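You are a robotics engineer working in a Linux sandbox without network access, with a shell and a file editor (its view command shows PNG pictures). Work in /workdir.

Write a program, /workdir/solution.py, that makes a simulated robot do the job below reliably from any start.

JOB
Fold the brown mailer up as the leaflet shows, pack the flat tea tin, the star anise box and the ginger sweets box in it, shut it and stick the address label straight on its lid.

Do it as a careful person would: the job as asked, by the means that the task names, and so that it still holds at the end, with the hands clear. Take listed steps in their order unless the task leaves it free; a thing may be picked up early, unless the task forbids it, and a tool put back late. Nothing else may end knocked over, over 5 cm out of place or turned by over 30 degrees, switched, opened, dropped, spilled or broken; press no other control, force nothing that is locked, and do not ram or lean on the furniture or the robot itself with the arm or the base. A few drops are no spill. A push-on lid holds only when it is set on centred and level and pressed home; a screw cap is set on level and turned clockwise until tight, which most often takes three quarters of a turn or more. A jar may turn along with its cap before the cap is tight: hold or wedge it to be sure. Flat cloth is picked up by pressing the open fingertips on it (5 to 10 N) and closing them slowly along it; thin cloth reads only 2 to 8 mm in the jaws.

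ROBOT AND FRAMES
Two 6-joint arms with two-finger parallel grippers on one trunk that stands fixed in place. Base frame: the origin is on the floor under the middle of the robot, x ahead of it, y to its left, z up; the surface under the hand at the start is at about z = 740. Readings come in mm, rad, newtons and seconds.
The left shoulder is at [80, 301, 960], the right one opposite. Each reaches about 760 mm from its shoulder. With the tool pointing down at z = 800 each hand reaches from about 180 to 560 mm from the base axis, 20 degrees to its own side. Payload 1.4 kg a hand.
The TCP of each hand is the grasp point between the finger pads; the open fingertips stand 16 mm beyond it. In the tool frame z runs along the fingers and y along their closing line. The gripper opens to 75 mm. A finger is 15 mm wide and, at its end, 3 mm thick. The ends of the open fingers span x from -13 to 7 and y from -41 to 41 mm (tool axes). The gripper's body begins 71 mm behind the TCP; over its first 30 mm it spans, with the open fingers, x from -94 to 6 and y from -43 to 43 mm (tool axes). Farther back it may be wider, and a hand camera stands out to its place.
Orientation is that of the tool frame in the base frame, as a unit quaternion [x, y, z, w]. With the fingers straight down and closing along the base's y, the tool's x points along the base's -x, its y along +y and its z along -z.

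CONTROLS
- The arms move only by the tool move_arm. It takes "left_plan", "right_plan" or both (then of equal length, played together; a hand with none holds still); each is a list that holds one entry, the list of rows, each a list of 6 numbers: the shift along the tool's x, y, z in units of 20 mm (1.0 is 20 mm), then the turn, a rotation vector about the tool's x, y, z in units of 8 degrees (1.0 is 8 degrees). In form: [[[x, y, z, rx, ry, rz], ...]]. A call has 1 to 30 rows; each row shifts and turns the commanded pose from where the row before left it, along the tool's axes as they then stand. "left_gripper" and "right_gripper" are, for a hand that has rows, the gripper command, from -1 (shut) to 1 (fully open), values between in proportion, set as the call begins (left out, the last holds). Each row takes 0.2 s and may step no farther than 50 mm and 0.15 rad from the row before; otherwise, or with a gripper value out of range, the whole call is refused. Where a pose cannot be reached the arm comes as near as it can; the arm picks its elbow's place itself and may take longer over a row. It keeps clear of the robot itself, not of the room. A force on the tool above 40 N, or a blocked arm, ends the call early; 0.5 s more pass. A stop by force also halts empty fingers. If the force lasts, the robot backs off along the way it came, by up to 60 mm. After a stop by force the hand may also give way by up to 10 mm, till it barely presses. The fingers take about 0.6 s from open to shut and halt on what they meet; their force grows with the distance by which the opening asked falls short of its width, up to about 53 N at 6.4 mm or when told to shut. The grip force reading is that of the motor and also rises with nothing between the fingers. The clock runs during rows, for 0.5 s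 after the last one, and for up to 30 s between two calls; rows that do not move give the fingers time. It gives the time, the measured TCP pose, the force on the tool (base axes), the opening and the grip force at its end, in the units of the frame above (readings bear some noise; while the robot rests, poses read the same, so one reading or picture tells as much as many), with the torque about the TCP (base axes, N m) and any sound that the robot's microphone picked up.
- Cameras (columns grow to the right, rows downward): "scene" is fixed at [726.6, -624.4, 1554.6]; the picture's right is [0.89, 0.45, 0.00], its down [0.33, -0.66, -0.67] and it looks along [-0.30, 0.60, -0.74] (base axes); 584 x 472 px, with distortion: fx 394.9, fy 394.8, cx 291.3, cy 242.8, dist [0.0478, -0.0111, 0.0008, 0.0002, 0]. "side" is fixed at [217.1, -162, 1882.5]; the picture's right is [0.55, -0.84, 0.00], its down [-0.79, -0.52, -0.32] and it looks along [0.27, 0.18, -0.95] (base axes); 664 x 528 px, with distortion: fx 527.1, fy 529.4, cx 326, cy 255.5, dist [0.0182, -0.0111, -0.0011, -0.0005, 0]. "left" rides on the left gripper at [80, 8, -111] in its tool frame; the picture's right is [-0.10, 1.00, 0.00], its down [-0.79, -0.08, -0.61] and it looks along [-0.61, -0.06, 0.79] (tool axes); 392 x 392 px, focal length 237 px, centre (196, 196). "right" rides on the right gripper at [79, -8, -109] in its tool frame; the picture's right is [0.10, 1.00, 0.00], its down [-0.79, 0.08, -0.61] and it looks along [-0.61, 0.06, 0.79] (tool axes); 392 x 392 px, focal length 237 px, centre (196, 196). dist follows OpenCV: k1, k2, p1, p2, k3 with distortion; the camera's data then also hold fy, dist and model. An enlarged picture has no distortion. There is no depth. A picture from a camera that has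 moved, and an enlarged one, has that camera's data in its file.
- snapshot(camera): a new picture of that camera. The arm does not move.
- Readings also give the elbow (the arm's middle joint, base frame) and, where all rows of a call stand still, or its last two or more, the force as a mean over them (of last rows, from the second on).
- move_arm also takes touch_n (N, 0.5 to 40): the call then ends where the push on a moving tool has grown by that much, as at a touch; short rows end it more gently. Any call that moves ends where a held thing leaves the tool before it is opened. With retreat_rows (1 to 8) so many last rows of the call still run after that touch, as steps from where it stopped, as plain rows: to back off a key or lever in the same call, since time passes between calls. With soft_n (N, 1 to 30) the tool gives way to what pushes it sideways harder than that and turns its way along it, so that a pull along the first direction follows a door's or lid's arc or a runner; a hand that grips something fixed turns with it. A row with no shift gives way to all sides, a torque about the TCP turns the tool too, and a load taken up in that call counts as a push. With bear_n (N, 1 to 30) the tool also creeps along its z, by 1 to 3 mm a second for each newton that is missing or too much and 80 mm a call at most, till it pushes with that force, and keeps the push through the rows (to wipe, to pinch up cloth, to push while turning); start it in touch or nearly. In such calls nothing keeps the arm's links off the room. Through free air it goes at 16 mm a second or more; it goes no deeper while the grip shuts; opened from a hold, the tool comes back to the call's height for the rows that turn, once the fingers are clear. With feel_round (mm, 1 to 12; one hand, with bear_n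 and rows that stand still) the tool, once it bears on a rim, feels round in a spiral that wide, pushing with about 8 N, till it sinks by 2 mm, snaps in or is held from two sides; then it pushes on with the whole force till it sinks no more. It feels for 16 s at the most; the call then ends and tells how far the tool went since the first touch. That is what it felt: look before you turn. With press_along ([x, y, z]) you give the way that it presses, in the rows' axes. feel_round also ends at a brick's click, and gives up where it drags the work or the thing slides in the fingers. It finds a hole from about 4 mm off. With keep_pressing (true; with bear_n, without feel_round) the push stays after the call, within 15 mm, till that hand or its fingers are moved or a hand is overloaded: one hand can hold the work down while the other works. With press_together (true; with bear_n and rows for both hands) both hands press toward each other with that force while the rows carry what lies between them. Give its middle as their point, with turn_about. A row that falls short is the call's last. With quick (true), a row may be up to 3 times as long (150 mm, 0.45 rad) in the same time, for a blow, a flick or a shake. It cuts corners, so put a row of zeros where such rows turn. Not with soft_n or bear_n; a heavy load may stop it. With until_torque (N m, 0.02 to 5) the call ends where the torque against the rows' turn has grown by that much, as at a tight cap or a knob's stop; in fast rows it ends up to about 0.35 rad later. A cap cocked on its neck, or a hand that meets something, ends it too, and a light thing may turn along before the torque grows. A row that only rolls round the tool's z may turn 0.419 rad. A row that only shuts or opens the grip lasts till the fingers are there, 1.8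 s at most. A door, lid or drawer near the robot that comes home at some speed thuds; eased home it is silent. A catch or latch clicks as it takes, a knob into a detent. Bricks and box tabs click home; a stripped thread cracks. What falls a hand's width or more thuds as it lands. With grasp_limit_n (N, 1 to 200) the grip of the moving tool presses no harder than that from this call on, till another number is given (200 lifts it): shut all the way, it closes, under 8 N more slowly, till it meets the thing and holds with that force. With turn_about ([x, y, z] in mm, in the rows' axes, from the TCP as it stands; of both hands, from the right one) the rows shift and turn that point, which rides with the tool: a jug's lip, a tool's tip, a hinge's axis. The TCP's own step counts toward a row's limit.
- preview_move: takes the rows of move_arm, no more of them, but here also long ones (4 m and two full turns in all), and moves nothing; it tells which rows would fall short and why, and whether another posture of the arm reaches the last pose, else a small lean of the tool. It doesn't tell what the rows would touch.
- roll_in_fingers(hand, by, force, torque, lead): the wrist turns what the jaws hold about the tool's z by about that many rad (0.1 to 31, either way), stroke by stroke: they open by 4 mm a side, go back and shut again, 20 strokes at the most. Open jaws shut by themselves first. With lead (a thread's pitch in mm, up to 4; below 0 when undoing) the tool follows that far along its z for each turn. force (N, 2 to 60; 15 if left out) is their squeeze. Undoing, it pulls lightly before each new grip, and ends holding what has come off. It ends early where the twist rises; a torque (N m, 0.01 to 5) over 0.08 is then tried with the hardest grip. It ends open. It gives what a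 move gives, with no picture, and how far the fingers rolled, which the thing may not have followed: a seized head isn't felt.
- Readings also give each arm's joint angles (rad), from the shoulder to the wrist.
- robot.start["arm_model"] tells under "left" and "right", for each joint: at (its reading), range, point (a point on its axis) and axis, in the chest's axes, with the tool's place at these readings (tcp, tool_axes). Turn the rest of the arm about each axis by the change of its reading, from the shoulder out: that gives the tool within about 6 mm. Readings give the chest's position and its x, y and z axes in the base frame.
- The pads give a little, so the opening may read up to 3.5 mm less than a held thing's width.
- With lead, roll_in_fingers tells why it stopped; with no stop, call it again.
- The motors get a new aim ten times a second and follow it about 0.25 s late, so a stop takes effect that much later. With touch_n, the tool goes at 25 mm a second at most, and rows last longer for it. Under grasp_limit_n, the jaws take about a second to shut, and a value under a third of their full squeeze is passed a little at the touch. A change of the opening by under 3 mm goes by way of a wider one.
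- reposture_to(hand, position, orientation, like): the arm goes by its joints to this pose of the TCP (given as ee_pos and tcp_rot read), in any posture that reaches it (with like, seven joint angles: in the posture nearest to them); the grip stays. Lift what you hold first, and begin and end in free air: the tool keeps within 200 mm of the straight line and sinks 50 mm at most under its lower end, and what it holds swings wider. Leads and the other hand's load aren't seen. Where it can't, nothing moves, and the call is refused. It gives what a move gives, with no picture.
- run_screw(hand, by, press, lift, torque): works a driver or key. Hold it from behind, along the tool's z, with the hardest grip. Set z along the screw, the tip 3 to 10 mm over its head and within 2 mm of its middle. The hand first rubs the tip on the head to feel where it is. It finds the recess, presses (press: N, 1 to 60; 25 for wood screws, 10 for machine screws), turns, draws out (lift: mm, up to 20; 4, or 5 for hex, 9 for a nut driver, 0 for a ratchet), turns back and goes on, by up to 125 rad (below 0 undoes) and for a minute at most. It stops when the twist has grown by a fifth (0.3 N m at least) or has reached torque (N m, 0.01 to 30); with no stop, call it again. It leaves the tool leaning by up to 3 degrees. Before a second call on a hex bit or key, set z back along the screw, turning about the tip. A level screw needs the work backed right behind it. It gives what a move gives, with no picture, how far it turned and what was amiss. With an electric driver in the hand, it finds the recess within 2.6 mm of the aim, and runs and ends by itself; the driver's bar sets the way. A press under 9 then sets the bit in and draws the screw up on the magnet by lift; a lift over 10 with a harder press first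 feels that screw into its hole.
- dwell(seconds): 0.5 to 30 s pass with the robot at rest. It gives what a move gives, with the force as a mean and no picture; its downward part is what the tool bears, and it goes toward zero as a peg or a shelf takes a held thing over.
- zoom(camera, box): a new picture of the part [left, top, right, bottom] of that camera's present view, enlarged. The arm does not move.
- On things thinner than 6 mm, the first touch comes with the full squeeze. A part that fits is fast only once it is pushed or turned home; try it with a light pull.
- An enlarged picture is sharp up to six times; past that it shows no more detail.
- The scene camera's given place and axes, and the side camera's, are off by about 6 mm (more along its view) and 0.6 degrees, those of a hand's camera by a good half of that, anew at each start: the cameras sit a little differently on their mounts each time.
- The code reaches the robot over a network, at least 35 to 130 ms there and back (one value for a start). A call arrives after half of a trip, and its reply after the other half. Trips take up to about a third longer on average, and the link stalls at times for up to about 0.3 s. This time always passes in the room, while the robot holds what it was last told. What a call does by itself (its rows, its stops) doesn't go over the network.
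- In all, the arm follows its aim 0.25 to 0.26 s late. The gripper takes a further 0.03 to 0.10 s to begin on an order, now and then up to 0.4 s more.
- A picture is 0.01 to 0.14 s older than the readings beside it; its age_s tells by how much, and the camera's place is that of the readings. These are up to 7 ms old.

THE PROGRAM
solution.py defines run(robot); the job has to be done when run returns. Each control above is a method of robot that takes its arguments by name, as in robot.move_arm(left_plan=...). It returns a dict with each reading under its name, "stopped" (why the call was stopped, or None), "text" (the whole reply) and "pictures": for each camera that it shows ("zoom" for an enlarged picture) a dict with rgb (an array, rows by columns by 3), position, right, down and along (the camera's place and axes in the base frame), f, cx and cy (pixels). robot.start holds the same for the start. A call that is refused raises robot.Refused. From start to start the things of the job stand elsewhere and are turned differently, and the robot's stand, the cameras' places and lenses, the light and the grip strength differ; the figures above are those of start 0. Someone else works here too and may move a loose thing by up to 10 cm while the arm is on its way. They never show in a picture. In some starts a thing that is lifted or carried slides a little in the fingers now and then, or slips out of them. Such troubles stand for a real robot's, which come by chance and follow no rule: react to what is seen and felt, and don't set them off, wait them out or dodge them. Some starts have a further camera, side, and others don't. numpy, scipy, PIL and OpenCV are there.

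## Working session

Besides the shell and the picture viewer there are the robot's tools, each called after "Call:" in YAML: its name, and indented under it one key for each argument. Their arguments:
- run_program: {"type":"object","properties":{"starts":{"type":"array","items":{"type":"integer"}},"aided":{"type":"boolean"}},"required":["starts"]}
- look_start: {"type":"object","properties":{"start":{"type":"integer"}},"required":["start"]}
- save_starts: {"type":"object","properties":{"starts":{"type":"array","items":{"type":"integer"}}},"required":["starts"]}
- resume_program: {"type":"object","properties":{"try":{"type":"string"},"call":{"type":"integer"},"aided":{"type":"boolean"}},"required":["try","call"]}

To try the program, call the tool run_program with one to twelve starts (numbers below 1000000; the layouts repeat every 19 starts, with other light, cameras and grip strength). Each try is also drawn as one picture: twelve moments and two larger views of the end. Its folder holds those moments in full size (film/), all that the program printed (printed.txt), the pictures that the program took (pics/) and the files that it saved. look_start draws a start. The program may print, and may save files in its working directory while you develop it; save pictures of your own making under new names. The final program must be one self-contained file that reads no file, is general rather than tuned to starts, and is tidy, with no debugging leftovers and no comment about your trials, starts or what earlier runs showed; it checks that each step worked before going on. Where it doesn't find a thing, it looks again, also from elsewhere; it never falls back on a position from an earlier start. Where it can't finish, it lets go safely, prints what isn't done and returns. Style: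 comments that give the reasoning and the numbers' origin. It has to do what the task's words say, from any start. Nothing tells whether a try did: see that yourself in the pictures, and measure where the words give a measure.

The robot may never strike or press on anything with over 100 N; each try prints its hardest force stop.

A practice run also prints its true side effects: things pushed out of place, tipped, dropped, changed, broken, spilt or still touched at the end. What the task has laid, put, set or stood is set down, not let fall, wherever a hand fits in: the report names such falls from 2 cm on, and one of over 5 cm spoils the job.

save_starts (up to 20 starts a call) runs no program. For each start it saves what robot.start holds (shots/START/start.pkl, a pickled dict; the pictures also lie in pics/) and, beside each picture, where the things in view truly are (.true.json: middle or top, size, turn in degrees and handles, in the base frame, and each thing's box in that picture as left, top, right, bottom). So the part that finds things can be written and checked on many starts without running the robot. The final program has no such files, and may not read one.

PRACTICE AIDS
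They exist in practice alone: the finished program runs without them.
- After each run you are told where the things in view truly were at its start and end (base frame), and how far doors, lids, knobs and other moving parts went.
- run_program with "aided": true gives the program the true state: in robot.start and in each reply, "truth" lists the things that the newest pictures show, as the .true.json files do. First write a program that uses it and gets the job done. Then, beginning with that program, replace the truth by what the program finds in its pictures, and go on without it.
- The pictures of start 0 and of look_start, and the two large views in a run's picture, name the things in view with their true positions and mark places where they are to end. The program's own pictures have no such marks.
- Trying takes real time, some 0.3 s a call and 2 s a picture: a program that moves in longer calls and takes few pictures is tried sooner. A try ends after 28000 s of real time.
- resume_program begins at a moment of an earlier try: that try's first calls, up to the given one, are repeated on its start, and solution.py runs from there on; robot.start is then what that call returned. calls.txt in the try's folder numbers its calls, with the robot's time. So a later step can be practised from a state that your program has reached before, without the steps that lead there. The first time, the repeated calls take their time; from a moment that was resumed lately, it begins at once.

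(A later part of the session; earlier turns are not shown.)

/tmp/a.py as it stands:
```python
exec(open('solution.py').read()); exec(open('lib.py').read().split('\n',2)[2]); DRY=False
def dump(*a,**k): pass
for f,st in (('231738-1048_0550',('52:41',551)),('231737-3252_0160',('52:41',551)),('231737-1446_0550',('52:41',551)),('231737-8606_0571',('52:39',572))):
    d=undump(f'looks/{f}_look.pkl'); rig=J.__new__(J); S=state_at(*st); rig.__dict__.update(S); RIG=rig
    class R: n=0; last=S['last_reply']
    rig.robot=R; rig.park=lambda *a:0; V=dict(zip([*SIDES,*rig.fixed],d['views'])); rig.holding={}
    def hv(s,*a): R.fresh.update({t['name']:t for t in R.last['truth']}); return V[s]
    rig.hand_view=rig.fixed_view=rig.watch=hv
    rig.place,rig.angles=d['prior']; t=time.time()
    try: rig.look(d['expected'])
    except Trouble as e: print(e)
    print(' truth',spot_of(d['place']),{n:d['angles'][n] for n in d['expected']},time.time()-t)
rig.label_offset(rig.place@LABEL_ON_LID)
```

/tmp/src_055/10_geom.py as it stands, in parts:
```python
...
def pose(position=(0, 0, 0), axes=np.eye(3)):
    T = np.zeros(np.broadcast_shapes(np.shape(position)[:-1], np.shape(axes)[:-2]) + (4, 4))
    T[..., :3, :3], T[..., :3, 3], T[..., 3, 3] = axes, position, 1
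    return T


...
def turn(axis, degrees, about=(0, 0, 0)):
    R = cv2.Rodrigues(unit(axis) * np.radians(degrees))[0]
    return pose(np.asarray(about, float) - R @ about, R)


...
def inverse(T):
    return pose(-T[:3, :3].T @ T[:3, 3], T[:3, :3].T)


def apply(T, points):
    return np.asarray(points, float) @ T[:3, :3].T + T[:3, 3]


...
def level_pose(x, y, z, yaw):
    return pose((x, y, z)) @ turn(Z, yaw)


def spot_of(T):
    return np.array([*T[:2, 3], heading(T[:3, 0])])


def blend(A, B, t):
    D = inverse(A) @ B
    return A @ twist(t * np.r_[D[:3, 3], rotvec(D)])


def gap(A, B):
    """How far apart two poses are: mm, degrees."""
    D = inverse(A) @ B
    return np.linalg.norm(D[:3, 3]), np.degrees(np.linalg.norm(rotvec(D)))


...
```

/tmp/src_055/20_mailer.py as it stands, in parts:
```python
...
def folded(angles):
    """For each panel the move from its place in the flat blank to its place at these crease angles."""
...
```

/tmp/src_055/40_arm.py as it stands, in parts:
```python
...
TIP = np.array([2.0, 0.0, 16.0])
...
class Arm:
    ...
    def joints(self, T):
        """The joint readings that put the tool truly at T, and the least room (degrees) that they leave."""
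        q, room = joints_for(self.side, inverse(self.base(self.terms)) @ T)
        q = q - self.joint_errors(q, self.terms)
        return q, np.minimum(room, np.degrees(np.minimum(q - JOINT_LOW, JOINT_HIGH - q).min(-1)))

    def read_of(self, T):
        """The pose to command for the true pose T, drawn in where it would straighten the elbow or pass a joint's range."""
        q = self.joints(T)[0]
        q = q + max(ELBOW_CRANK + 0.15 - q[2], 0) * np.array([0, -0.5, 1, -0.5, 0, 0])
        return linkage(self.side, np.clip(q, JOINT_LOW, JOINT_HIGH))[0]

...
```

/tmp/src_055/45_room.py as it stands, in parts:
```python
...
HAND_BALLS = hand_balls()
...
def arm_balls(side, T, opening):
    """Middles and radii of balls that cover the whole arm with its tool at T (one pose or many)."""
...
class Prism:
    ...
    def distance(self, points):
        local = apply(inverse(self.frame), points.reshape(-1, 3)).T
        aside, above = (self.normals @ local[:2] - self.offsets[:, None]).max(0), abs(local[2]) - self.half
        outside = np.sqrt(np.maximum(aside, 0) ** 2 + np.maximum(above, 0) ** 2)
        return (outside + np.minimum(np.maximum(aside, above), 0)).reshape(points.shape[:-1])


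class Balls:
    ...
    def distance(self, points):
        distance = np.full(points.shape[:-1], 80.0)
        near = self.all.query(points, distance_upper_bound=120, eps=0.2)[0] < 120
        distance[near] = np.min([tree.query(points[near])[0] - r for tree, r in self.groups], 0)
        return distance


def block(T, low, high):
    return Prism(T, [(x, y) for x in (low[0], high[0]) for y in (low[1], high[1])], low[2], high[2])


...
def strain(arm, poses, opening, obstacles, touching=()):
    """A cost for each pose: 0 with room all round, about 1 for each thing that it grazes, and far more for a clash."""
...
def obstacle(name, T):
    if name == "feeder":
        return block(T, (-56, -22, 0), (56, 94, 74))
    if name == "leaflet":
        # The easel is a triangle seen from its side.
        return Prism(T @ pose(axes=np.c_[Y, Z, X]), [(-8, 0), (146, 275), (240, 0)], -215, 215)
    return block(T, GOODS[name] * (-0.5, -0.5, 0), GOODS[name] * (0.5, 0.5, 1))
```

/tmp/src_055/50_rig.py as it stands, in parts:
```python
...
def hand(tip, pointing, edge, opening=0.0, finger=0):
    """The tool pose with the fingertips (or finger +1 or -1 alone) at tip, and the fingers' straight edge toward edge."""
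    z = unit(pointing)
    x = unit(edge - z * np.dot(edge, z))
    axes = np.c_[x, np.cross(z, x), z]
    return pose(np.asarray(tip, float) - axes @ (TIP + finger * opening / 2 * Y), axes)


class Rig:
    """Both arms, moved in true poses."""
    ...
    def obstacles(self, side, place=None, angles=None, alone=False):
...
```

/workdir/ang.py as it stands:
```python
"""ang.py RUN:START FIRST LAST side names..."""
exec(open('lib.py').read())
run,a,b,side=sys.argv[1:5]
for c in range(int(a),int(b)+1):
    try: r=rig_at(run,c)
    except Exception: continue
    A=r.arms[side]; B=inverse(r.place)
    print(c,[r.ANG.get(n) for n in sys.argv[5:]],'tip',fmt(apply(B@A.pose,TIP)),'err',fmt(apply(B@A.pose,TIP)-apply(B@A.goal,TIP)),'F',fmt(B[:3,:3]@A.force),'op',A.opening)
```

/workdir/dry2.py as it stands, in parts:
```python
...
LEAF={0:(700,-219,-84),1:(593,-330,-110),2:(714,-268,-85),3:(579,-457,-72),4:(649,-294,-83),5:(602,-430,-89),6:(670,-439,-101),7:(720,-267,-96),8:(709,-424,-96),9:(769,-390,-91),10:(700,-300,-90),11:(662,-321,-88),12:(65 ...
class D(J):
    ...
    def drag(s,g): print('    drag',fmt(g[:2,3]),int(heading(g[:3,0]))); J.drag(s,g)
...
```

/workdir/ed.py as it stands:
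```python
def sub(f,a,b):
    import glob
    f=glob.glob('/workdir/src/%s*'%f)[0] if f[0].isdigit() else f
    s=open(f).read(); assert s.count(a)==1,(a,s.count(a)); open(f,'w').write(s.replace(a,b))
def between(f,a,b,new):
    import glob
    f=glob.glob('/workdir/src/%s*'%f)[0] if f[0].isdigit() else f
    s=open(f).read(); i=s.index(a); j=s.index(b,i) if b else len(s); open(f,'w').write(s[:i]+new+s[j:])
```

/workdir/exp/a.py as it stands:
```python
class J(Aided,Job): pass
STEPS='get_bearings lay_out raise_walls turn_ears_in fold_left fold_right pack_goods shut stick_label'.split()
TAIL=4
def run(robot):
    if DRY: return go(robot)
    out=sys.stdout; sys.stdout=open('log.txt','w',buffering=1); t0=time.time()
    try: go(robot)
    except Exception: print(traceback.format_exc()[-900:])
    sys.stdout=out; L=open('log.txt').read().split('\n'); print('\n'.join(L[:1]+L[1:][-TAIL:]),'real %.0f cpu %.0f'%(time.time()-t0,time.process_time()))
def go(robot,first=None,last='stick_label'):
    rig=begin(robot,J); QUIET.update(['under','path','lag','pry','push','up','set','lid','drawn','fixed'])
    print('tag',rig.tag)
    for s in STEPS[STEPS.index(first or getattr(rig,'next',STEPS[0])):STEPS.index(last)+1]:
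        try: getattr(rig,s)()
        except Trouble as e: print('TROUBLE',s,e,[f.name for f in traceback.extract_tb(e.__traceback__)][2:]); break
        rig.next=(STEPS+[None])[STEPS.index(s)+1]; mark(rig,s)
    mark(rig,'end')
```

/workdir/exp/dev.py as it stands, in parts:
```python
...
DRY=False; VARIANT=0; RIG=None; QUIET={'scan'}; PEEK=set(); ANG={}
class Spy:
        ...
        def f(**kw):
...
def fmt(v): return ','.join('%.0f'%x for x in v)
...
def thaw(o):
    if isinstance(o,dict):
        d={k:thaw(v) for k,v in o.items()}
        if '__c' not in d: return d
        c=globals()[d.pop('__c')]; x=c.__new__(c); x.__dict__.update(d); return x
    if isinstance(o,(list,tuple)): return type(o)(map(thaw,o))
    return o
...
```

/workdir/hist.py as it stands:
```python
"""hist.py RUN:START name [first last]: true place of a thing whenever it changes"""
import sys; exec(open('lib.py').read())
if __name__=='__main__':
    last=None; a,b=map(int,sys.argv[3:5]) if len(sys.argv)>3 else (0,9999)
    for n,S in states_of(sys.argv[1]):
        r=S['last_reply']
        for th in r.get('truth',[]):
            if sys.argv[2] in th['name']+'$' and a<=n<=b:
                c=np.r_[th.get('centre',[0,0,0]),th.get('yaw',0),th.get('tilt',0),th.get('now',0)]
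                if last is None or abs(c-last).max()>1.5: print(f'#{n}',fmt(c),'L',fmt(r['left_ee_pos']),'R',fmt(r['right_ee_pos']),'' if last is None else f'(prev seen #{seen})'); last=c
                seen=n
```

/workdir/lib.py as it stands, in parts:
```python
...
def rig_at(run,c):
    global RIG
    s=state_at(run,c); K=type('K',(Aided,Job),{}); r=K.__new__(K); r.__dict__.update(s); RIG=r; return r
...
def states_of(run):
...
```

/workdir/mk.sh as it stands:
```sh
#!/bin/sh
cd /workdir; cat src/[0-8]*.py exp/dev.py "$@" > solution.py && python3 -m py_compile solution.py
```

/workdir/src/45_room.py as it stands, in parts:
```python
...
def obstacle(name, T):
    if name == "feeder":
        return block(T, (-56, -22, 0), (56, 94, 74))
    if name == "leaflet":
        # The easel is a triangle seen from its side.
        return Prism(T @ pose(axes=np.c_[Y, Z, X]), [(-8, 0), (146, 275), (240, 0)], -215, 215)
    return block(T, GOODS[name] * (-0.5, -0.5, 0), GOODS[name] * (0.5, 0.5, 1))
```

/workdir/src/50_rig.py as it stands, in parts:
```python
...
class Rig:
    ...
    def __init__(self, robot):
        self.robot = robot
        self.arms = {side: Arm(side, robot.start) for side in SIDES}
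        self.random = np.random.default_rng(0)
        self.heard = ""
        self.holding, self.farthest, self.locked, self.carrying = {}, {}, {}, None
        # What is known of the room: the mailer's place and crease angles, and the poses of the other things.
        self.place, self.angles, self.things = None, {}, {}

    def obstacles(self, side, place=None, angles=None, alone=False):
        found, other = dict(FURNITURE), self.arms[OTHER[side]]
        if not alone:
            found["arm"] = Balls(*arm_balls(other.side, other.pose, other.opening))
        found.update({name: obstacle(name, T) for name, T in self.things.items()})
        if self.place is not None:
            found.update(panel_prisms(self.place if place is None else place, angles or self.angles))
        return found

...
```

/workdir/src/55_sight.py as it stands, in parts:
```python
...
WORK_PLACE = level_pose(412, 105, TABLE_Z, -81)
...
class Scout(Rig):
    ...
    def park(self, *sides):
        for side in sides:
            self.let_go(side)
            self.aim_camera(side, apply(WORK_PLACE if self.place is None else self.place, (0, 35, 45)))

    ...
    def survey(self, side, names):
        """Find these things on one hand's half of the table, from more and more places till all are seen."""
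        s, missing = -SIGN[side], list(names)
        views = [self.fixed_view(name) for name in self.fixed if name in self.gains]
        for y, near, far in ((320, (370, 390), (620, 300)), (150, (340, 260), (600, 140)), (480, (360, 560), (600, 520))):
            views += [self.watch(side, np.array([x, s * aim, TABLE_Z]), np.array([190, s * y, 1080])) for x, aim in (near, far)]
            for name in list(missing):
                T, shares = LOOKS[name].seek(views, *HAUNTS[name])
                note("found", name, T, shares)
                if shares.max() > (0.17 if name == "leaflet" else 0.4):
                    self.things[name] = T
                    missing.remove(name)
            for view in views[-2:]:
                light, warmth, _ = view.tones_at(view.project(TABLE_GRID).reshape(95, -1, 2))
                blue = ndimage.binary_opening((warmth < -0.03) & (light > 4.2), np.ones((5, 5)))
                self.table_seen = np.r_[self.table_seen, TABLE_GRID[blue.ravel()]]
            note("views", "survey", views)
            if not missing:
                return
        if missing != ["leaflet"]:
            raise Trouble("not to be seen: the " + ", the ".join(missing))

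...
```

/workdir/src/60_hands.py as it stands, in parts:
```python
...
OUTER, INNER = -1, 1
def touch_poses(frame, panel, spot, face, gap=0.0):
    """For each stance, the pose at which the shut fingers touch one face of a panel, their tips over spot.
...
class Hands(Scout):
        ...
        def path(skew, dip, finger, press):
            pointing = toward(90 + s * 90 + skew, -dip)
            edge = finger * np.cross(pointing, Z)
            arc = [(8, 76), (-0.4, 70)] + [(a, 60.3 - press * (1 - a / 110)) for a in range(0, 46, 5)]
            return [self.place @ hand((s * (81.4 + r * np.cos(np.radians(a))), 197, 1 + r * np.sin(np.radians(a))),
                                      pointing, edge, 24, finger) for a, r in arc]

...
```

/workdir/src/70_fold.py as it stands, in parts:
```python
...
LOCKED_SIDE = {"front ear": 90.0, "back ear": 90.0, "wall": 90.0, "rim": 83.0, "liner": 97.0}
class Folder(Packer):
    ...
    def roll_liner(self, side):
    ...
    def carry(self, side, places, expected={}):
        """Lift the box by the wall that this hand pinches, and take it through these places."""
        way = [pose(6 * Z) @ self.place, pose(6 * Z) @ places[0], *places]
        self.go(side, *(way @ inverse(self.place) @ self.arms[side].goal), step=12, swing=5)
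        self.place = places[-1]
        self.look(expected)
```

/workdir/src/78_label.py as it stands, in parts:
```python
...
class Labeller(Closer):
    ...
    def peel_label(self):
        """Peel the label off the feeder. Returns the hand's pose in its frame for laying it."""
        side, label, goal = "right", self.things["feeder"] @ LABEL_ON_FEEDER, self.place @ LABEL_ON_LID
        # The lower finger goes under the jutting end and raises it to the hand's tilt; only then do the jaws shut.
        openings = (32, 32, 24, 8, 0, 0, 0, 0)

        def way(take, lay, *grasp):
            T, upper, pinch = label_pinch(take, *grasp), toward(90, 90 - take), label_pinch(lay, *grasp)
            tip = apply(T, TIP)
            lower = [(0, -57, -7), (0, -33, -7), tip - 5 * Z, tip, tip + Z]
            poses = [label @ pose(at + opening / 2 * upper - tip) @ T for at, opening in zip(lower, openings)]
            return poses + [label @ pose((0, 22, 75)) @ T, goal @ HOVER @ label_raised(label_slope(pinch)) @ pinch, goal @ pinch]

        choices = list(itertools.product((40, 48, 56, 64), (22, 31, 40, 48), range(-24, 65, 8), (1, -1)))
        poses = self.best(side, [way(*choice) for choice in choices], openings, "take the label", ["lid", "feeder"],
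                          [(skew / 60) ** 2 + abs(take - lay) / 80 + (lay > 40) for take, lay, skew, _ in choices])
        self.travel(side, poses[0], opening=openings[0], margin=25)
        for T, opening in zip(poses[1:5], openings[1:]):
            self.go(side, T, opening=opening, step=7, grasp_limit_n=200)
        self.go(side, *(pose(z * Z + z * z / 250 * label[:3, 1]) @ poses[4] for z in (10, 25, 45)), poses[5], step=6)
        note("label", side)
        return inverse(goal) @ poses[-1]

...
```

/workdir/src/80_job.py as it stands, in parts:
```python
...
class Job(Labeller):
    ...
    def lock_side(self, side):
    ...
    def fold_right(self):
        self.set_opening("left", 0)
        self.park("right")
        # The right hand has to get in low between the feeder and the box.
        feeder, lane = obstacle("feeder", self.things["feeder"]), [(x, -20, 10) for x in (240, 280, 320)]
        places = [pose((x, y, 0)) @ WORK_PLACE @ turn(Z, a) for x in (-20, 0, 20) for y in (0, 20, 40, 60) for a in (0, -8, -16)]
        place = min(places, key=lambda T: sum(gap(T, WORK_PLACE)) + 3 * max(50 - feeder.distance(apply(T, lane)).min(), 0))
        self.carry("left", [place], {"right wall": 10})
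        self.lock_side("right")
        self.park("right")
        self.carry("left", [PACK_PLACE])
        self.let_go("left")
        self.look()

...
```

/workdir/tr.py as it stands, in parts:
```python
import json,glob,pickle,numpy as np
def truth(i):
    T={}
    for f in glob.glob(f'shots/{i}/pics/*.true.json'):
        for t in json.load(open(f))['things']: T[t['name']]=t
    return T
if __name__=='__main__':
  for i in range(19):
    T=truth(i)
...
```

```bash
cd /workdir; cat > /tmp/lc.py <<'EOF'
exec(open('lib.py').read())
for d in sorted(glob.glob('runs/058_start*')):
    s=d.split('start')[1]; out=[]
    for n,S in states_of('58:'+s):
        if 'feeder' not in S['things'] or S.get('next')in('stick_label',None): continue
        S=thaw(S); a=S['arms']['right']; F=S['things']['feeder']
        m,r=arm_balls('right',a.pose,a.opening); c=block(F,(-30,-45,73),(30,45,77)).distance(m)-r; i=c.argmin()
        c2=(obstacle('feeder',F).distance(m)-r).min()
        out.append((c[i],n,fmt(HAND_BALLS[i,:3]) if i<len(HAND_BALLS) else 'arm',c2,S.get('next')))
    print(s,fmt(spot_of(F)),' '.join('%.0f#%d@%s(f%.0f)%s'%o for o in sorted(out)[:3]))
EOF
python3 /tmp/lc.py
```

```text
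43 387,-316,-79 28#342@-80,-29,-80(f6)fold_right 32#350@-80,-29,-80(f12)fold_right 35#345@-80,-29,-80(f21)fold_right
47 337,-407,-52 58#374@80,0,-111(f29)fold_right 73#377@80,0,-111(f46)fold_right 73#375@80,0,-111(f48)fold_right
57 523,-214,-126 1#443@-80,-12,-54(f1)fold_right 5#441@-80,29,-80(f17)fold_right 10#198@80,0,-111(f26)lay_out
58 293,-368,-95 72#364@80,0,-111(f47)fold_right 81#367@80,0,-111(f57)fold_right 87#372@-44,0,-140(f62)fold_right
61 384,-278,-84 28#333@-80,-29,-80(f7)fold_right 30#341@-80,-29,-80(f11)fold_right 36#336@-80,-29,-80(f22)fold_right
64 504,-355,-70 44#339@-44,0,-166(f31)fold_right 48#340@arm(f32)fold_right 56#228@-44,0,-166(f37)turn_ears_in
67 506,-245,-92 -3#326@-80,0,-80(f14)fold_right -2#327@-80,0,-80(f16)fold_right 1#329@-80,-29,-80(f19)fold_right
68 450,-264,-110 -14#362@-80,-29,-80(f6)fold_right -4#363@-80,0,-80(f12)fold_right -1#370@-80,-12,-54(f22)fold_right
70 311,-246,-99 24#333@80,0,-111(f24)fold_right 28#338@80,0,-111(f5)fold_right 31#203@-44,0,-140(f4)turn_ears_in
72 505,-289,-93 1#399@-80,0,-80(f12)fold_right 1#400@-80,0,-108(f15)fold_right 3#402@-80,-29,-80(f19)fold_right
73 296,-425,-66 79#385@80,0,-111(f54)fold_right 94#388@80,0,-111(f65)fold_right 98#386@80,0,-111(f72)fold_right
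74 449,-250,-115 -14#363@-80,-29,-80(f3)fold_right -7#364@-80,0,-80(f9)fold_right -6#362@-80,-29,-80(f6)fold_right
```

```bash
cd /workdir; cat dry.py dry2.py ed.py; cat src/40_arm.py | sed -n 1,200p
```

```text
"""dry.py RUN[:START] CALL : run solution.py against ideal kinematics from a saved state"""
import sys,re
exec(open('solution.py').read()); DRY=True
t=[float(l.split()[1]) for l in open(glob.glob(f'runs/{int(sys.argv[1].split(":")[0]):03d}_*'+('t'+sys.argv[1].split(":")[1] if ':' in sys.argv[1] else ''))[0]+'/calls.txt') if l.split()[0]==sys.argv[2]][0]
fs=[f for f in glob.glob('state/*.pkl') if abs(float(os.path.basename(f).split('_')[0])-t)<0.45 and pickle.load(open(f,'rb'))[0]==int(sys.argv[2])]
n,st=pickle.load(open(max(fs,key=os.path.getmtime),'rb')); st=thaw(st)
class Mock:
    class Refused(Exception): pass
    def __init__(s):
        s.T={h:st['arms'][h].read for h in SIDES}; s.op={h:st['arms'][h].opening for h in SIDES}; s.t=t; s.n=n
        s.truth=st['last_reply'].get('truth',[]); s.start=s.reply(); s.T={h:st['arms'][h].aim for h in SIDES}
    def reply(s):
        r={'time':s.t,'text':'time click click','stopped':None,'truth':s.truth,'pictures':{}}
        for h in SIDES: r.update({h+'_ee_pos':s.T[h][:3,3],h+'_tcp_rot':Rotation.from_matrix(s.T[h][:3,:3]).as_quat(),h+'_opening':s.op[h],h+'_force':[0,0,0]})
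        return r
    def move_arm(s,**k):
        s.n+=1; w={}
        for i in range(len((k.get('left_plan') or k['right_plan'])[0])):
            for h in SIDES:
                if h+'_plan' in k:
                    r=np.array(k[h+'_plan'][0][i]); assert np.linalg.norm(r[:3])<2.5 and np.linalg.norm(r[3:])<1.074,r
                    s.T[h]=s.T[h]@twist(np.r_[r[:3]*20,np.radians(r[3:]*8)])
                    if h+'_gripper' in k: s.op[h]=round((k[h+'_gripper']+1)*37.5,1)
                    v=joints_for(h,s.T[h])[1]
                    if v<0: w[h+' room']=min(w.get(h+' room',0),round(v,1))
            s.t+=.2
        if w: print(f'  !! #{s.n}',{a:float(b) for a,b in w.items()})
        s.t+=.6; return s.reply()
    def reposture_to(s,**k): s.n+=1; return s.reply()
    def dwell(s,seconds): s.n+=1; s.t+=seconds; return s.reply()
    def zoom(s,**k): s.n+=1; return {}
t0=time.time(); m=Mock(); run(m); print('dry ok: %d calls, %.0f s, cpu %.0f'%(m.n-n,m.t-t,time.time()-t0))
"""dry2.py layouts... : whole pipeline on ideal kinematics"""
import sys,json
from tr import truth as tt
exec(open('solution.py').read()); DRY=True
if os.environ.get('WP'): WORK_PLACE=level_pose(*eval(os.environ['WP']))
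exec(open('lib.py').read().split('\n',2)[2])
src=open('dry.py').read(); exec(src[src.index('class Mock'):src.index('t0=time')])
LEAF={0:(700,-219,-84),1:(593,-330,-110),2:(714,-268,-85),3:(579,-457,-72),4:(649,-294,-83),5:(602,-430,-89),6:(670,-439,-101),7:(720,-267,-96),8:(709,-424,-96),9:(769,-390,-91),10:(700,-300,-90),11:(662,-321,-88),12:(652,-221,-87),13:(599,-290,-109),14:(694,-366,-104),15:(662,-330,-90),16:(673,-579,-78),17:(633,-380,-98),18:(706,-161,-91)}
class D(J):
    def spot_good(s,name,near,reach):
        if reach==54: s.things[name]=near
        return True
    def holds(s,name): return True
    def on_table(s,p): return (p[...,0]>270)&(p[...,1]<680)
    def spot_feeder(s): near=s.things['feeder']@LABEL_ON_FEEDER; s.aim_camera('right',near[:3,3],near[:3,3]+215*Z+95*unit((ARM_BASE['right']-near[:3,3])*(1,1,0))); return True
    def label_offset(s,e): s.aim_camera('left',e[:3,3],e[:3,3]+(-10,60,230)); print('    cam',fmt(s.arms['left'].camera()[:3,3]-e[:3,3])); return np.eye(4)
    def draw_near(s,name): a=s.things[name]; J.draw_near(s,name); print('    drew',name[:4],fmt(a[:2,3]),'->',fmt(s.things[name][:2,3]))
    def transfer(s,name,*a): J.transfer(s,name,*a); print('    moved',name[:4],fmt(s.things[name][:2,3])) if a[1]==50 else 0
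    def drag(s,g): print('    drag',fmt(g[:2,3]),int(heading(g[:3,0]))); J.drag(s,g)
for i in map(int,sys.argv[3:]):
    st0=pickle.load(open(f'shots/{i}/start.pkl','rb')); T=tt(i)
    m=Mock.__new__(Mock); m.t=0; m.n=0; m.truth=[]; m.start=st0; m.op={h:75 for h in SIDES}
    RIG=rig=D(m); CAL=[('52:39',85),('52:41',168),('52:45',163),('52:47',170),('52:50',155),('52:56',221),('52:49',133)]; cal=state_at(*CAL[i%7])['arms']; [setattr(rig.arms[h],'terms',cal[h].terms) for h in SIDES]; m.T={h:rig.arms[h].aim for h in SIDES}; m.last=st0; m.hook=lambda:0
    lp=lambda n:level_pose(*T[n]['centre'][:2],740,T[n]['yaw'])
    rig.place=lp('brown mailer') if sys.argv[1]=='lay_out' else WORK_PLACE; rig.angles=dict.fromkeys(list(PANELS)[1:],0.)
    rig.things={**{n:lp(n) if sys.argv[1]=='lay_out' else level_pose(330+110*k,480,740,110) for k,n in enumerate(GOODS)},'feeder':lp('address label'),'leaflet':level_pose(*LEAF[i][:2],740,LEAF[i][2])}
    if sys.argv[1]=='stick_label': rig.angles=dict.fromkeys(rig.angles,90.)
    if sys.argv[1] in('shut','pack_goods'): rig.locked={'left wall':90.}; rig.angles={n:0. if n.split()[-1] in('lid','flap','wing') else 90. for n in rig.angles}
    QUIET.update(['under','path','lag','pry']); 
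    if os.environ.get('V'): QUIET.remove('path')
    print('== layout',i,fmt(rig.place[:2,3]),T['brown mailer']['yaw']); t0=time.time()
    try:
        rig.park('right','left')
        for s in STEPS[STEPS.index(sys.argv[1]):STEPS.index(sys.argv[2])+1]: getattr(rig,s)()
    except Trouble as e: print('    TROUBLE',e,[f.name for f in traceback.extract_tb(e.__traceback__)][1:])
    print('    %d calls %.0f s cpu %.0f'%(m.n,m.t,time.time()-t0))
def sub(f,a,b):
    import glob
    f=glob.glob('/workdir/src/%s*'%f)[0] if f[0].isdigit() else f
    s=open(f).read(); assert s.count(a)==1,(a,s.count(a)); open(f,'w').write(s.replace(a,b))
def between(f,a,b,new):
    import glob
    f=glob.glob('/workdir/src/%s*'%f)[0] if f[0].isdigit() else f
    s=open(f).read(); i=s.index(a); j=s.index(b,i) if b else len(s); open(f,'w').write(s[:i]+new+s[j:])


# ---------------------------------------------------------------- where a hand truly is

TIP = np.array([2.0, 0.0, 16.0])
# N m per rad, from how far each joint trails its aim under a known force.
JOINT_STIFFNESS = np.array([300.0, 400.0, 250.0, 22.0, 18.0, 10.0])


def gravity_torques(T, points, axes):
    """The torque (N m) of the arm's own weight at each joint, from rough masses of its links."""
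    masses = np.array([0.0, 1.5, 1.0, 0.5, 0.4, 0.55])[:, None]
    p = np.moveaxis(points, -2, 0)
    centres = np.stack([p[0], (p[1] + p[2]) / 2, (p[2] + p[3]) / 2, 0.3 * p[3] + 0.7 * p[4] + 50 * axes[..., 4, :],
                        p[4], T[..., :3, :] @ (-44, 0, -95, 1)], -2)
    beyond = np.triu(np.ones((6, 6)))
    levers = beyond @ (masses * centres) - (beyond @ masses) * points
    return 9.81e-3 * (levers[..., 0] * axes[..., 1] - levers[..., 1] * axes[..., 0])


def pressing(side, T, force):
    """The pose to aim at so that the soft joints leave the tool at T and its tip pushes with this force."""
    q = joints_for(side, T)[0]
    there, points, axes = linkage(side, q)
    torques = np.sum(axes * np.cross(apply(T, TIP) - points, force), 1) / 1000
    return linkage(side, q + torques / JOINT_STIFFNESS)[0] @ inverse(there) @ T


class Arm:
    """One arm: the pose that it was last told, and a model of how its true pose differs from its readings."""

    # The model's terms with their usual size and spread: zero errors of the joints, their give per N m,
    # their play, shift and tilt of the arm's base, shift and turn of the camera on its mount.
    USUAL = np.r_[np.zeros(6), np.radians([0, .02, .02, .25, .25, 0, 0, 0, 0, .15, .08, 0]), np.zeros(11)]
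    SPREAD = np.r_[np.radians([1.5, 1.2, 1.2, 2.5, 2.5, 2.5, 0, .05, .08, .25, .25, 0, 0, .03, .03, .15, .1, 0]),
                   10, 10, 6, np.radians([1.2, 1.5]), 3, 3, 4, np.radians([.4, .4, .4])]
    # What play is left over from one picture to the next, mostly at the two joints that gravity doesn't load.
    PLAY = np.radians([.07, .02, .02, .05, .08, .15])

    def __init__(self, side, reply):
        self.side = side
        self.forget()
        self.take(reply)
        # The rows of a move are steps from the last commanded pose, which is not told and so has to be tracked.
        self.aim, self.astray = self.read, True
        self.mount = inverse(self.read) @ View(reply["pictures"][side]).given if side in reply.get("pictures", {}) else None

    def forget(self):
        self.terms, self.sightings = self.USUAL.copy(), []

    def take(self, reply):
        self.read = pose(reply[self.side + "_ee_pos"], Rotation.from_quat(reply[self.side + "_tcp_rot"]).as_matrix())
        self.opening = reply[self.side + "_opening"]
        self.force = np.array(reply[self.side + "_force"])

    def base(self, terms):
        foot = ARM_BASE[self.side] + SHOULDER_Z * Z
        return pose(foot) @ twist(np.r_[terms[18:23], 0]) @ pose(-foot)

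    def joint_errors(self, q, terms):
        load = gravity_torques(*linkage(self.side, q))
        return terms[:6] + terms[6:12] * load + terms[12:18] * np.tanh(load / 0.05)

    def true_of(self, read, terms=None):
        terms = self.terms if terms is None else terms
        q = joints_for(self.side, read)[0]
        # The last factor restores what the linkage can't, for a pose just out of its reach.
        return (self.base(terms) @ linkage(self.side, q + self.joint_errors(q + terms[:6], terms))[0]
                @ np.linalg.inv(linkage(self.side, q)[0]) @ read)

    def joints(self, T):
        """The joint readings that put the tool truly at T, and the least room (degrees) that they leave."""
        q, room = joints_for(self.side, inverse(self.base(self.terms)) @ T)
        q = q - self.joint_errors(q, self.terms)
        return q, np.minimum(room, np.degrees(np.minimum(q - JOINT_LOW, JOINT_HIGH - q).min(-1)))

    def read_of(self, T):
        """The pose to command for the true pose T, drawn in where it would straighten the elbow or pass a joint's range."""
        q = self.joints(T)[0]
        q = q + max(ELBOW_CRANK + 0.15 - q[2], 0) * np.array([0, -0.5, 1, -0.5, 0, 0])
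        return linkage(self.side, np.clip(q, JOINT_LOW, JOINT_HIGH))[0]

    @property
    def pose(self):
        return self.true_of(self.read)

    @property
    def goal(self):
        return self.true_of(self.aim)

    def camera(self, read=None, terms=None):
        terms = self.terms if terms is None else terms
        return self.true_of(self.read if read is None else read, terms) @ self.mount @ twist(terms[23:])

    def learn(self, camera, information):
        """Refit the model, given one more true pose of the camera."""
        _, points, axes = linkage(self.side, joints_for(self.side, self.read)[0])
        play = np.c_[np.cross(axes, camera[:3, 3] - points) @ camera[:3, :3], axes @ camera[:3, :3]].T * self.PLAY
        noise = np.linalg.inv(information) + play @ play.T + np.diag([.1, .1, .1, 3e-4, 3e-4, 3e-4]) ** 2
        self.sightings.append((self.read, inverse(camera), np.linalg.inv(np.linalg.cholesky(noise))))
        reads, seen, weights = map(np.array, zip(*self.sightings))

        def misfit(x):
            D = seen @ self.camera(reads, self.USUAL + self.SPREAD * x)
            offs = np.c_[D[:, :3, 3], Rotation.from_matrix(D[:, :3, :3]).as_rotvec()]
            return np.r_[(weights @ offs[..., None]).ravel(), x]

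        first = (self.terms - self.USUAL) / np.maximum(self.SPREAD, 1e-12)
        fit = least_squares(misfit, first, loss="soft_l1", f_scale=2.5, max_nfev=12)
        self.terms = self.USUAL + self.SPREAD * fit.x
        return np.sqrt(np.mean(fit.fun[:-len(first)] ** 2))
```

```bash
cd /workdir; cp -r src /tmp/src_058; PYTHONPATH=. python3 - <<'EOF'
from ed import *
sub('45','''        return block(T, (-56, -22, 0), (56, 94, 74))
''','''        return block(T, (-56, -22, 0), (56, 94, 74))
    if name == "label":
        # Its sticky end juts out of the feeder, and the least touch takes it along.
        return block(T, (-38, -53, 67), (38, 0, 83))
''')
sub('55','''                    self.things[name] = T
                    missing.remove(name)
''','''                    self.things[name] = T
                    missing.remove(name)
''')
sub('50','''        found.update({name: obstacle(name, T) for name, T in self.things.items()})
''','''        found.update({name: obstacle(name, T) for name, T in self.things.items()})
        if "feeder" in self.things and self.label_waits:
            found["label"] = obstacle("label", self.things["feeder"])
''')
sub('50','''        self.place, self.angles, self.things = None, {}, {}
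''','''        self.place, self.angles, self.things, self.label_waits = None, {}, {}, True
''')
sub('80','''        feeder, lane = obstacle("feeder", self.things["feeder"]), [(x, -20, 10) for x in (240, 280, 320)]
        places = [pose((x, y, 0)) @ WORK_PLACE @ turn(Z, a) for x in (-20, 0, 20) for y in (0, 20, 40, 60) for a in (0, -8, -16)]
        place = min(places, key=lambda T: sum(gap(T, WORK_PLACE)) + 3 * max(50 - feeder.distance(apply(T, lane)).min(), 0))
        self.carry("left", [place], {"right wall": 10})
''','''        feeder = [obstacle(name, self.things["feeder"]) for name in ("feeder", "label")]
        lane = [(x, -20, z) for x in (240, 280, 320) for z in (10, 70)]
        places = [pose((x, y, 0)) @ WORK_PLACE @ turn(Z, a) for x in (-20, 0, 20) for y in (0, 20, 40, 60) for a in (0, -8, -16)]
        costs = [sum(gap(T, WORK_PLACE)) + 3 * max(50 - min(o.distance(apply(T, lane)).min() for o in feeder), 0) for T in places]
        self.carry("left", [places[np.argmin(costs)]], {"right wall": 10})
''')
sub('78','''        choices = list(itertools.product((40, 48, 56, 64)''','''        self.label_waits = False
        choices = list(itertools.product((40, 48, 56, 64)''')
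s=open('dry2.py').read()
s=s.replace("for i in map(int,sys.argv[3:]):","""_mv=Rig.move; NEAR={}
def mv(s,paths,*a,**k):
    if 'right' in paths and s.label_waits:
        P=[s.arms['right'].goal]+list(paths['right']); P=np.array([blend(a_,b_,t) for a_,b_ in zip(P,P[1:]) for t in(.25,.5,.75,1)])
        m_,r_=arm_balls('right',P,s.arms['right'].opening); F=s.things['feeder']
        for n_,o in(('label',block(F,(-30,-45,74),(30,45,76))),('feeder',obstacle('feeder',F)),('leaflet',obstacle('leaflet',s.things['leaflet']))):
            c=(o.distance(m_)-r_).min(); NEAR[n_]=min(NEAR.get(n_,(999,)),(round(c),'/'.join(f.name for f in traceback.extract_stack()[-5:-2])))
    return _mv(s,paths,*a,**k)
Rig.move=mv
for i in map(int,sys.argv[3:]):""")
s=s.replace("    print('    %d calls %.0f s cpu %.0f'%(m.n,m.t,time.time()-t0))","    print('    %d calls %.0f s cpu %.0f'%(m.n,m.t,time.time()-t0),*[f'{k} {v[0]} {v[1]};' for k,v in NEAR.items() if v[0]<15]); NEAR.clear()")
s=s.replace("    def drag(s,g)","    def carry(s,side,places,*a): print('    carry',fmt(spot_of(places[-1]))) if len(places)==1 and a else 0; J.carry(s,side,places,*a)\n    def drag(s,g)")
s=s.replace("    QUIET.update(","    if sys.argv[1]=='fold_right': rig.angles.update({'front':90.,'back':85.,'right wall':10.,'right front ear':80.,'right back ear':80.}); rig.locked={'left '+k:v for k,v in LOCKED_SIDE.items()}; rig.angles.update(rig.locked)\n    QUIET.update(")
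s=s.replace("        rig.park('right','left')\n","        rig.park('right','left')\n        if sys.argv[1]=='fold_right': U=pose(apply(rig.place,(-90,-6,20)))@pose(axes=rig.place[:3,:3])@turn(X,25)@hand((0,0,0),-Z,Y); U=max((U,U@turn(Z,180,TIP)),key=lambda u:rig.arms['left'].joints(u)[1]); rig.go('left',U,opening=24); rig.holding['left']=22,[65*Z]\n")
open('dry2.py','w').write(s)
EOF
./mk.sh exp/a.py; export OMP_NUM_THREADS=1; (python3 dry2.py fold_right fold_right 0 1 2 3 4 5 6 7 8 9 > /tmp/d1.txt 2>&1 &  python3 dry2.py fold_right fold_right 10 11 12 13 14 15 16 17 18 > /tmp/d2.txt 2>&1; wait); cat /tmp/d1.txt /tmp/d2.txt | cut -c1-170
```

```text
== layout 0 412,105 118.0
    carry 412,105,-89
    r fold the right liner cost max 2.8 at 0, mean 0.5
    34 calls 68 s cpu 4 label 14 crease/sweep/approach;
== layout 1 412,105 -105.0
    carry 412,105,-81
    34 calls 66 s cpu 3
== layout 2 412,105 -91.0
    carry 412,105,-89
    34 calls 66 s cpu 2
== layout 3 412,105 -121.0
    carry 412,105,-81
    34 calls 66 s cpu 2 leaflet 13 sweep/approach/travel;
== layout 4 412,105 -82.0
    carry 412,145,-89
    r fold the right liner cost max 1.7 at 0, mean 0.4
    34 calls 67 s cpu 3 feeder 11 crease/sweep/approach;
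== layout 5 412,105 -101.0
    carry 412,105,-97
    r fold the right liner cost max 2.1 at 0, mean 0.4
    34 calls 67 s cpu 4 feeder 6 sweep/approach/travel;
== layout 6 412,105 -89.0
    carry 412,105,-81
    34 calls 66 s cpu 3
== layout 7 412,105 -120.0
    carry 412,105,-81
    34 calls 64 s cpu 3
== layout 8 412,105 -116.0
    carry 412,105,-81
    34 calls 68 s cpu 3
== layout 9 412,105 -52.0
    carry 412,105,-81
    34 calls 65 s cpu 3
== layout 10 412,105 -109.0
    carry 412,105,-89
    r fold the right liner cost max 6.6 at 0, mean 1.2
    r roll the liner over cost max 2.9 at 0, mean 0.4
    34 calls 68 s cpu 4 label 9 lock_side/roll_liner/roll;
== layout 11 412,105 -118.0
    carry 412,105,-97
    r fold the right liner cost max 3.3 at 0, mean 0.7
    r roll the liner over cost max 4.2 at 0, mean 0.6
    34 calls 68 s cpu 5 label 7 lock_side/roll_liner/roll;
== layout 12 412,105 -97.0
    carry 412,145,-97
    r fold the right liner cost max 2.7 at 0, mean 0.6
    34 calls 69 s cpu 4 feeder 0 crease/sweep/approach;
== layout 13 412,105 -56.0
    carry 432,125,-81
    r fold the right liner cost max 4.3 at 0, mean 0.7
    34 calls 67 s cpu 3 feeder 12 roll_liner/roll/travel;
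== layout 14 412,105 -54.0
    carry 412,105,-97
    r fold the right liner cost max 7.5 at 0, mean 1.3
    r roll the liner over cost max 1.7 at 0, mean 0.5
    34 calls 67 s cpu 3 label 13 sweep/approach/travel; feeder -9 lock_side/roll_liner/roll;
== layout 15 412,105 -132.0
    carry 412,105,-89
    34 calls 69 s cpu 5 label 13 crease/sweep/approach; feeder 12 lock_side/roll_liner/roll;
== layout 16 412,105 -116.0
    carry 412,105,-81
    34 calls 66 s cpu 3
== layout 17 412,105 -107.0
    carry 412,105,-97
    r fold the right liner cost max 3.8 at 0, mean 0.7
    r roll the liner over cost max 4.3 at 0, mean 0.5
    34 calls 69 s cpu 14 label 7 lock_side/roll_liner/roll;
== layout 18 412,105 164.0
    carry 412,105,-89
    r fold the right liner cost max 3.7 at 0, mean 0.7
    r roll the liner over cost max 1.9 at 0, mean 0.3
    34 calls 68 s cpu 5 label 9 sweep/approach/travel;
```

```bash
cd /workdir; cat > /tmp/pl.py <<'EOF'
import sys
sys.path.insert(0,'.')
exec(open('lib.py').read()); DRY=True
from tr import truth as tt
src=open('dry2.py').read(); exec(src[src.index('LEAF='):src.index('class D')])
rig=rig_at('58:68',358); rig.label_waits=True
class Got(Exception): pass
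def ck(side,costs,what): raise Got(max(costs))
rig.checked=ck; QUIET.add('path')
P0=rig.place; L0=rig.arms['left'].pose
def cost(place):
    rig.place=place; a=rig.arms['left']; T=place@inverse(P0)@L0; a.read=a.read_of(T); out=[]
    rig.angles.update({'right wall':11,'right rim':0,'right liner':0})
    poses,c=touch_poses(place@folded(rig.angles)['right liner'],'right liner',(222,-10),OUTER,3.)
    k=c<9; out.append((c[k]+strain(rig.arms['right'],poses[k],0,rig.obstacles('right'),('right liner','table'))).min())
    rig.angles['right wall']=40
    try: rig.roll_liner('right')
    except Got as g: out.append(g.args[0])
    return out+[a.joints(T)[1]]
for i in map(int,sys.argv[1:]):
    T=tt(i); rig.things={'feeder':level_pose(*T['address label']['centre'][:2],740,T['address label']['yaw']),'leaflet':level_pose(*LEAF[i][:2],740,LEAF[i][2])}
    print('layout',i,fmt(spot_of(rig.things['feeder'])))
    for x in (-20,0,20):
      for a in (8,0,-8,-16):
        print('  x',x,'a',a,'\t',' | '.join('%4.1f %4.1f %2.0f'%tuple(cost(pose((x,y,0))@WORK_PLACE@turn(Z,a))) for y in (0,20,40,60,80)))
EOF
export OMP_NUM_THREADS=1; time (python3 /tmp/pl.py 11 > /tmp/d1.txt & python3 /tmp/pl.py 14 > /tmp/d2.txt; wait); cat /tmp/d1.txt /tmp/d2.txt
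```

```text
layout 11 452,-264,-110
  x -20 a 8 	  6.9  2.6 40 |  3.2  0.3 38 |  1.6  0.2 36 |  1.1  0.2 34 |  0.9  0.2 33
  x -20 a 0 	 14.2 19.8 41 |  3.7  2.1 39 |  1.6  0.4 37 |  1.5  0.2 36 |  1.3  0.2 35
  x -20 a -8 	 10.2 18.4 43 |  3.6  4.0 41 |  1.9  0.9 39 |  1.4  0.2 38 |  1.1  0.2 38
  x -20 a -16 	  1.7  0.7 45 |  1.3  0.5 43 |  0.9  0.2 42 |  0.9  0.2 41 |  0.8  0.2 41
  x 0 a 8 	  8.0  1.6 44 |  2.9  0.3 42 |  1.7  0.2 41 |  1.5  0.2 39 |  0.8  0.2 38
  x 0 a 0 	 25.3 17.0 45 |  2.9  1.6 44 |  1.5  0.2 42 |  1.5  0.2 41 |  1.2  0.2 40
  x 0 a -8 	 20.9 34.6 47 |  8.2  6.2 46 |  3.2  0.6 44 |  1.4  0.2 43 |  1.3  0.2 43
  x 0 a -16 	  2.5  2.8 50 |  1.6  1.9 48 |  1.4  0.5 47 |  1.2  0.2 47 |  0.9  0.2 46
  x 20 a 8 	 15.9  2.2 49 |  3.9  0.6 47 |  2.0  0.2 45 |  1.1  0.2 44 |  0.8  0.2 43
  x 20 a 0 	 10.9  4.7 50 |  3.7  0.6 49 |  1.7  0.2 47 |  1.5  0.2 46 |  0.9  0.2 45
  x 20 a -8 	 23.9 37.9 52 |  4.8  3.1 51 |  2.1  0.5 49 |  1.3  0.2 49 |  1.3  0.2 48
  x 20 a -16 	 11.1 12.2 55 |  5.5  3.3 54 |  2.0  0.7 53 |  1.4  0.3 52 |  0.9  0.2 51
layout 14 379,-316,-55
  x -20 a 8 	  2.2  0.3 40 |  1.7  0.2 38 |  0.8  0.2 36 |  0.8  0.2 34 |  0.8  0.2 33
  x -20 a 0 	  2.0  1.5 41 |  1.5  0.3 39 |  1.1  0.2 37 |  0.8  0.2 36 |  0.8  0.2 35
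  x -20 a -8 	  6.2  6.7 43 |  2.8  1.3 41 |  1.7  0.2 39 |  1.1  0.2 38 |  0.9  0.2 38
  x -20 a -16 	  2.4  1.1 45 |  1.7  0.3 43 |  0.9  0.2 42 |  0.9  0.2 41 |  0.8  0.2 41
  x 0 a 8 	  1.9  0.5 44 |  1.8  0.2 42 |  0.9  0.2 41 |  0.8  0.2 39 |  0.8  0.2 38
  x 0 a 0 	  1.7  0.9 45 |  1.5  0.2 44 |  1.2  0.2 42 |  0.8  0.2 41 |  0.8  0.2 40
  x 0 a -8 	  4.4  6.0 47 |  1.9  0.6 46 |  1.3  0.2 44 |  1.1  0.2 43 |  1.0  0.2 43
  x 0 a -16 	  6.8  3.1 50 |  1.7  0.7 48 |  1.2  0.3 47 |  0.9  0.2 47 |  0.9  0.2 46
  x 20 a 8 	  1.9  0.6 49 |  1.8  0.2 47 |  1.1  0.2 45 |  0.8  0.2 44 |  0.8  0.2 43
  x 20 a 0 	  2.0  0.3 50 |  1.6  0.2 49 |  0.9  0.2 47 |  0.8  0.2 46 |  0.8  0.2 45
  x 20 a -8 	  3.0  1.7 52 |  1.7  0.5 51 |  1.1  0.2 49 |  1.0  0.2 49 |  1.0  0.2 48
  x 20 a -16 	  8.4 10.3 55 |  3.1  1.0 54 |  1.4  0.4 53 |  0.9  0.2 52 |  0.9  0.2 51
real	0m13.152s
user	0m21.793s
sys	0m1.308s
```

```bash
cd /workdir; PYTHONPATH=. python3 - <<'EOF'
from ed import *
between('80','        feeder = [obstacle(name','        self.lock_side("right")','''        feeder = [obstacle(name, self.things["feeder"]) for name in ("feeder", "label")]
        lane = list(itertools.product((240, 280, 320), (-20, -70), (10, 70)))
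        place = max((pose(y * Y) @ WORK_PLACE for y in range(0, 91, 10)),
                    key=lambda T: min(48, *(o.distance(apply(T, lane)).min() for o in feeder)))
        self.carry("left", [place], {"right wall": 10})
''')
EOF
./mk.sh exp/a.py; export OMP_NUM_THREADS=1; (python3 dry2.py fold_right fold_right 0 1 2 3 4 5 6 7 8 9 > /tmp/d1.txt 2>&1 &  python3 dry2.py fold_right fold_right 10 11 12 13 14 15 16 17 18 > /tmp/d2.txt 2>&1; wait); cat /tmp/d1.txt /tmp/d2.txt | cut -c1-170 | tr '\n' ' ' | sed 's/== /\n/g; s/  */ /g; s/412,105 -*[0-9.]* //g; s/34 calls [0-9]* s cpu [0-9]*//g'
```

```text
layout 0 carry 412,165,-81 r fold the right liner cost max 3.5 at 0, mean 0.7 36 calls 71 s cpu 4 label 7 sweep/approach/travel; 
layout 1 carry 412,105,-81  
layout 2 carry 412,115,-81 r fold the right liner cost max 3.4 at 0, mean 0.6 r roll the liner over cost max 3.1 at 0, mean 0.4  label 6 crease/sweep/approach; 
layout 3 carry 412,105,-81  leaflet 13 sweep/approach/travel; 
layout 4 carry 412,155,-81 r fold the right liner cost max 2.2 at 0, mean 0.4 35 calls 68 s cpu 4 
layout 5 carry 412,125,-81 r fold the right liner cost max 2.2 at 0, mean 0.4  feeder 11 sweep/approach/travel; 
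layout 6 carry 412,105,-81  
layout 7 carry 412,105,-81  
layout 8 carry 412,105,-81  
layout 9 carry 412,105,-81  
layout 10 carry 412,185,-81 r fold the right liner cost max 2.1 at 0, mean 0.4 36 calls 71 s cpu 4 
layout 11 carry 412,185,-81 36 calls 70 s cpu 4 feeder 9 crease/sweep/approach; 
layout 12 carry 412,185,-81 r fold the right liner cost max 2.0 at 0, mean 0.3 36 calls 73 s cpu 3 feeder -4 sweep/approach/travel; 
layout 13 carry 412,175,-81 36 calls 70 s cpu 3 feeder 0 sweep/approach/travel; 
layout 14 carry 412,165,-81 36 calls 70 s cpu 3 
layout 15 carry 412,125,-81 r fold the right liner cost max 2.9 at 0, mean 0.5  feeder 2 crease/sweep/approach; 
layout 16 carry 412,105,-81  
layout 17 carry 412,195,-81 r fold the right liner cost max 1.8 at 0, mean 0.3 36 calls 72 s cpu 4 feeder 7 crease/sweep/approach; 
layout 18 carry 412,195,-81 r fold the right liner cost max 2.1 at 0, mean 0.4 36 calls 71 s cpu 3 
```

```bash
cd /workdir; python3 ang.py 58:64 517 554 left lid flap 2>&1 | cut -c1-150; python3 hist.py 58:64 'address label' 517 560; sed -n 528,554p runs/058_start64/calls.txt | tr '\n' ';'
```

```text
517 [88.6, 91.0] tip -182,-48,239 err -1,0,-1 F -0,1,-0 op 0.0
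518 [88.6, 91.0] tip -182,-48,239 err -1,0,-1 F 1,-0,0 op 0.0
520 [88.6, 91.0] tip -182,-48,239 err -1,0,-1 F 0,1,-0 op 0.0
521 [88.6, 91.0] tip -182,-48,239 err -1,0,-1 F 0,1,-1 op 0.0
522 [88.6, 91.0] tip -182,-48,239 err -1,0,-1 F -0,1,-0 op 0.0
523 [88.6, 91.0] tip -182,-48,239 err -1,0,-1 F -0,1,-0 op 0.0
524 [88.6, 91.0] tip -182,-48,239 err -1,0,-1 F -0,1,-1 op 0.0
525 [88.6, 91.0] tip -182,-48,239 err -1,0,-1 F 1,1,0 op 0.0
529 [88.6, 91.0] tip -181,-48,239 err -1,0,-1 F 1,1,0 op 0.0
530 [88.6, 91.0] tip 11,3,206 err -1,-1,1 F -5,-4,-2 op 0.0
532 [88.6, 91.0] tip 11,3,206 err -1,-1,1 F -3,-3,-2 op 0.0
533 [88.0, 91.6] tip 11,3,206 err -1,-1,1 F -2,-1,-0 op 0.0
534 [87.8, 91.8] tip 20,30,96 err -0,-2,0 F -2,-2,0 op 0.0
535 [91.2, 88.4] tip 19,-7,72 err 5,-3,7 F -1,-1,7 op 0.0
536 [91.2, 88.4] tip 19,-7,72 err 5,-3,7 F -1,-1,7 op 0.0
537 [91.2, 88.4] tip 19,-7,72 err 5,-3,7 F -1,-0,8 op 0.0
538 [91.2, 88.4] tip 20,-7,72 err 5,-3,7 F 1,1,7 op 0.0
539 [88.0, 91.6] tip 20,-8,80 err 1,-1,-0 F 0,-0,-1 op 0.0
540 [88.2, 91.5] tip 21,-40,77 err 1,-2,-1 F -2,-2,-1 op 0.0
541 [88.4, 91.2] tip 1,-2,77 err 2,-2,-1 F 1,2,-2 op 0.0
542 [91.2, 88.4] tip 42,19,74 err 1,-1,3 F -0,2,4 op 0.0
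543 [91.2, 88.4] tip 41,37,73 err 6,-3,9 F 1,1,10 op 0.0
544 [80.5, 97.8] tip 41,35,102 err -0,-2,-1 F -2,-3,-2 op 0.0
545 [80.5, 97.8] tip -179,-53,239 err -1,-1,0 F 0,3,2 op 0.0
550 [80.5, 97.8] tip 36,-13,125 err -0,-3,1 F -7,-3,-1 op 0.0
552 [80.5, 97.8] tip -181,-48,238 err -2,-1,-1 F 1,1,1 op 0.0
553 [80.5, 97.8] tip -181,-48,238 err -2,-1,-1 F 0,1,1 op 0.0
554 [80.5, 97.8] tip -181,-48,238 err -2,-1,-1 F 1,2,1 op 0.0
#517 507,-356,815,-69,0,0 L 296,270,998 R 297,-65,993 
#522 508,-356,823,-69,0,0 L 296,270,998 R 478,-361,834 (prev seen #521)
#523 509,-355,825,-69,0,0 L 296,270,998 R 472,-363,832 (prev seen #522)
#524 510,-356,826,-70,3,0 L 296,270,998 R 471,-363,832 (prev seen #523)
#525 522,-354,878,-69,45,0 L 296,270,998 R 493,-357,905 (prev seen #524)
#529 406,86,867,-74,47,0 L 296,270,998 R 377,84,907 (prev seen #525)
#532 411,84,868,-74,46,0 L 400,87,966 R 382,82,908 (prev seen #530)
#533 405,80,823,-74,0,0 L 400,87,966 R 365,77,841 (prev seen #532)
#535 405,79,819,-74,2,0 L 391,80,828 R 364,76,838 (prev seen #534)
#536 403,79,817,-74,2,0 L 391,80,828 R 360,76,838 (prev seen #535)
#537 401,78,811,-74,2,0 L 391,80,828 R 322,64,843 (prev seen #536)
#539 401,78,814,-74,1,0 L 390,79,836 R 294,-64,992 (prev seen #538)
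#540 401,81,813,-74,1,0 L 359,70,834 R 294,-64,992 (prev seen #539)
#541 401,79,813,-74,0,0 L 391,101,833 R 294,-64,992 (prev seen #540)
#542 401,79,810,-74,2,0 L 422,66,830 R 294,-64,992 (prev seen #541)
#543 400,81,810,-74,2,0 L 439,71,829 R 294,-64,992 (prev seen #542)
#544 401,81,820,-74,8,0 L 437,71,858 R 294,-64,992 (prev seen #543)
528 1316.4 s zoom;529 1323.3 s move_arm;530 1327.1 s move_arm;531 1327.3 s snapshot;532 1328.2 s move_arm;533 1331.9 s move_arm;534 1336.7 s move_arm;535 1341.1 s move_arm;536 1342.5 s move_arm;537 1344.7 s move_arm;538 1348.8 s move_arm;539 1349.9 s move_arm;540 1356.5 s move_arm;541 1363.2 s move_arm;542 1369.8 s move_arm;543 1374.9 s move_arm;544 1376.3 s move_arm;545 1381.1 s move_arm;546 1381.2 s snapshot;547 1381.4 s snapshot;548 1381.5 s zoom;549 1381.7 s zoom;550 1389.3 s move_arm;551 1389.4 s snapshot;552 1394.2 s move_arm;553 1395.3 s dwell;554 1396.5 s dwell;
```

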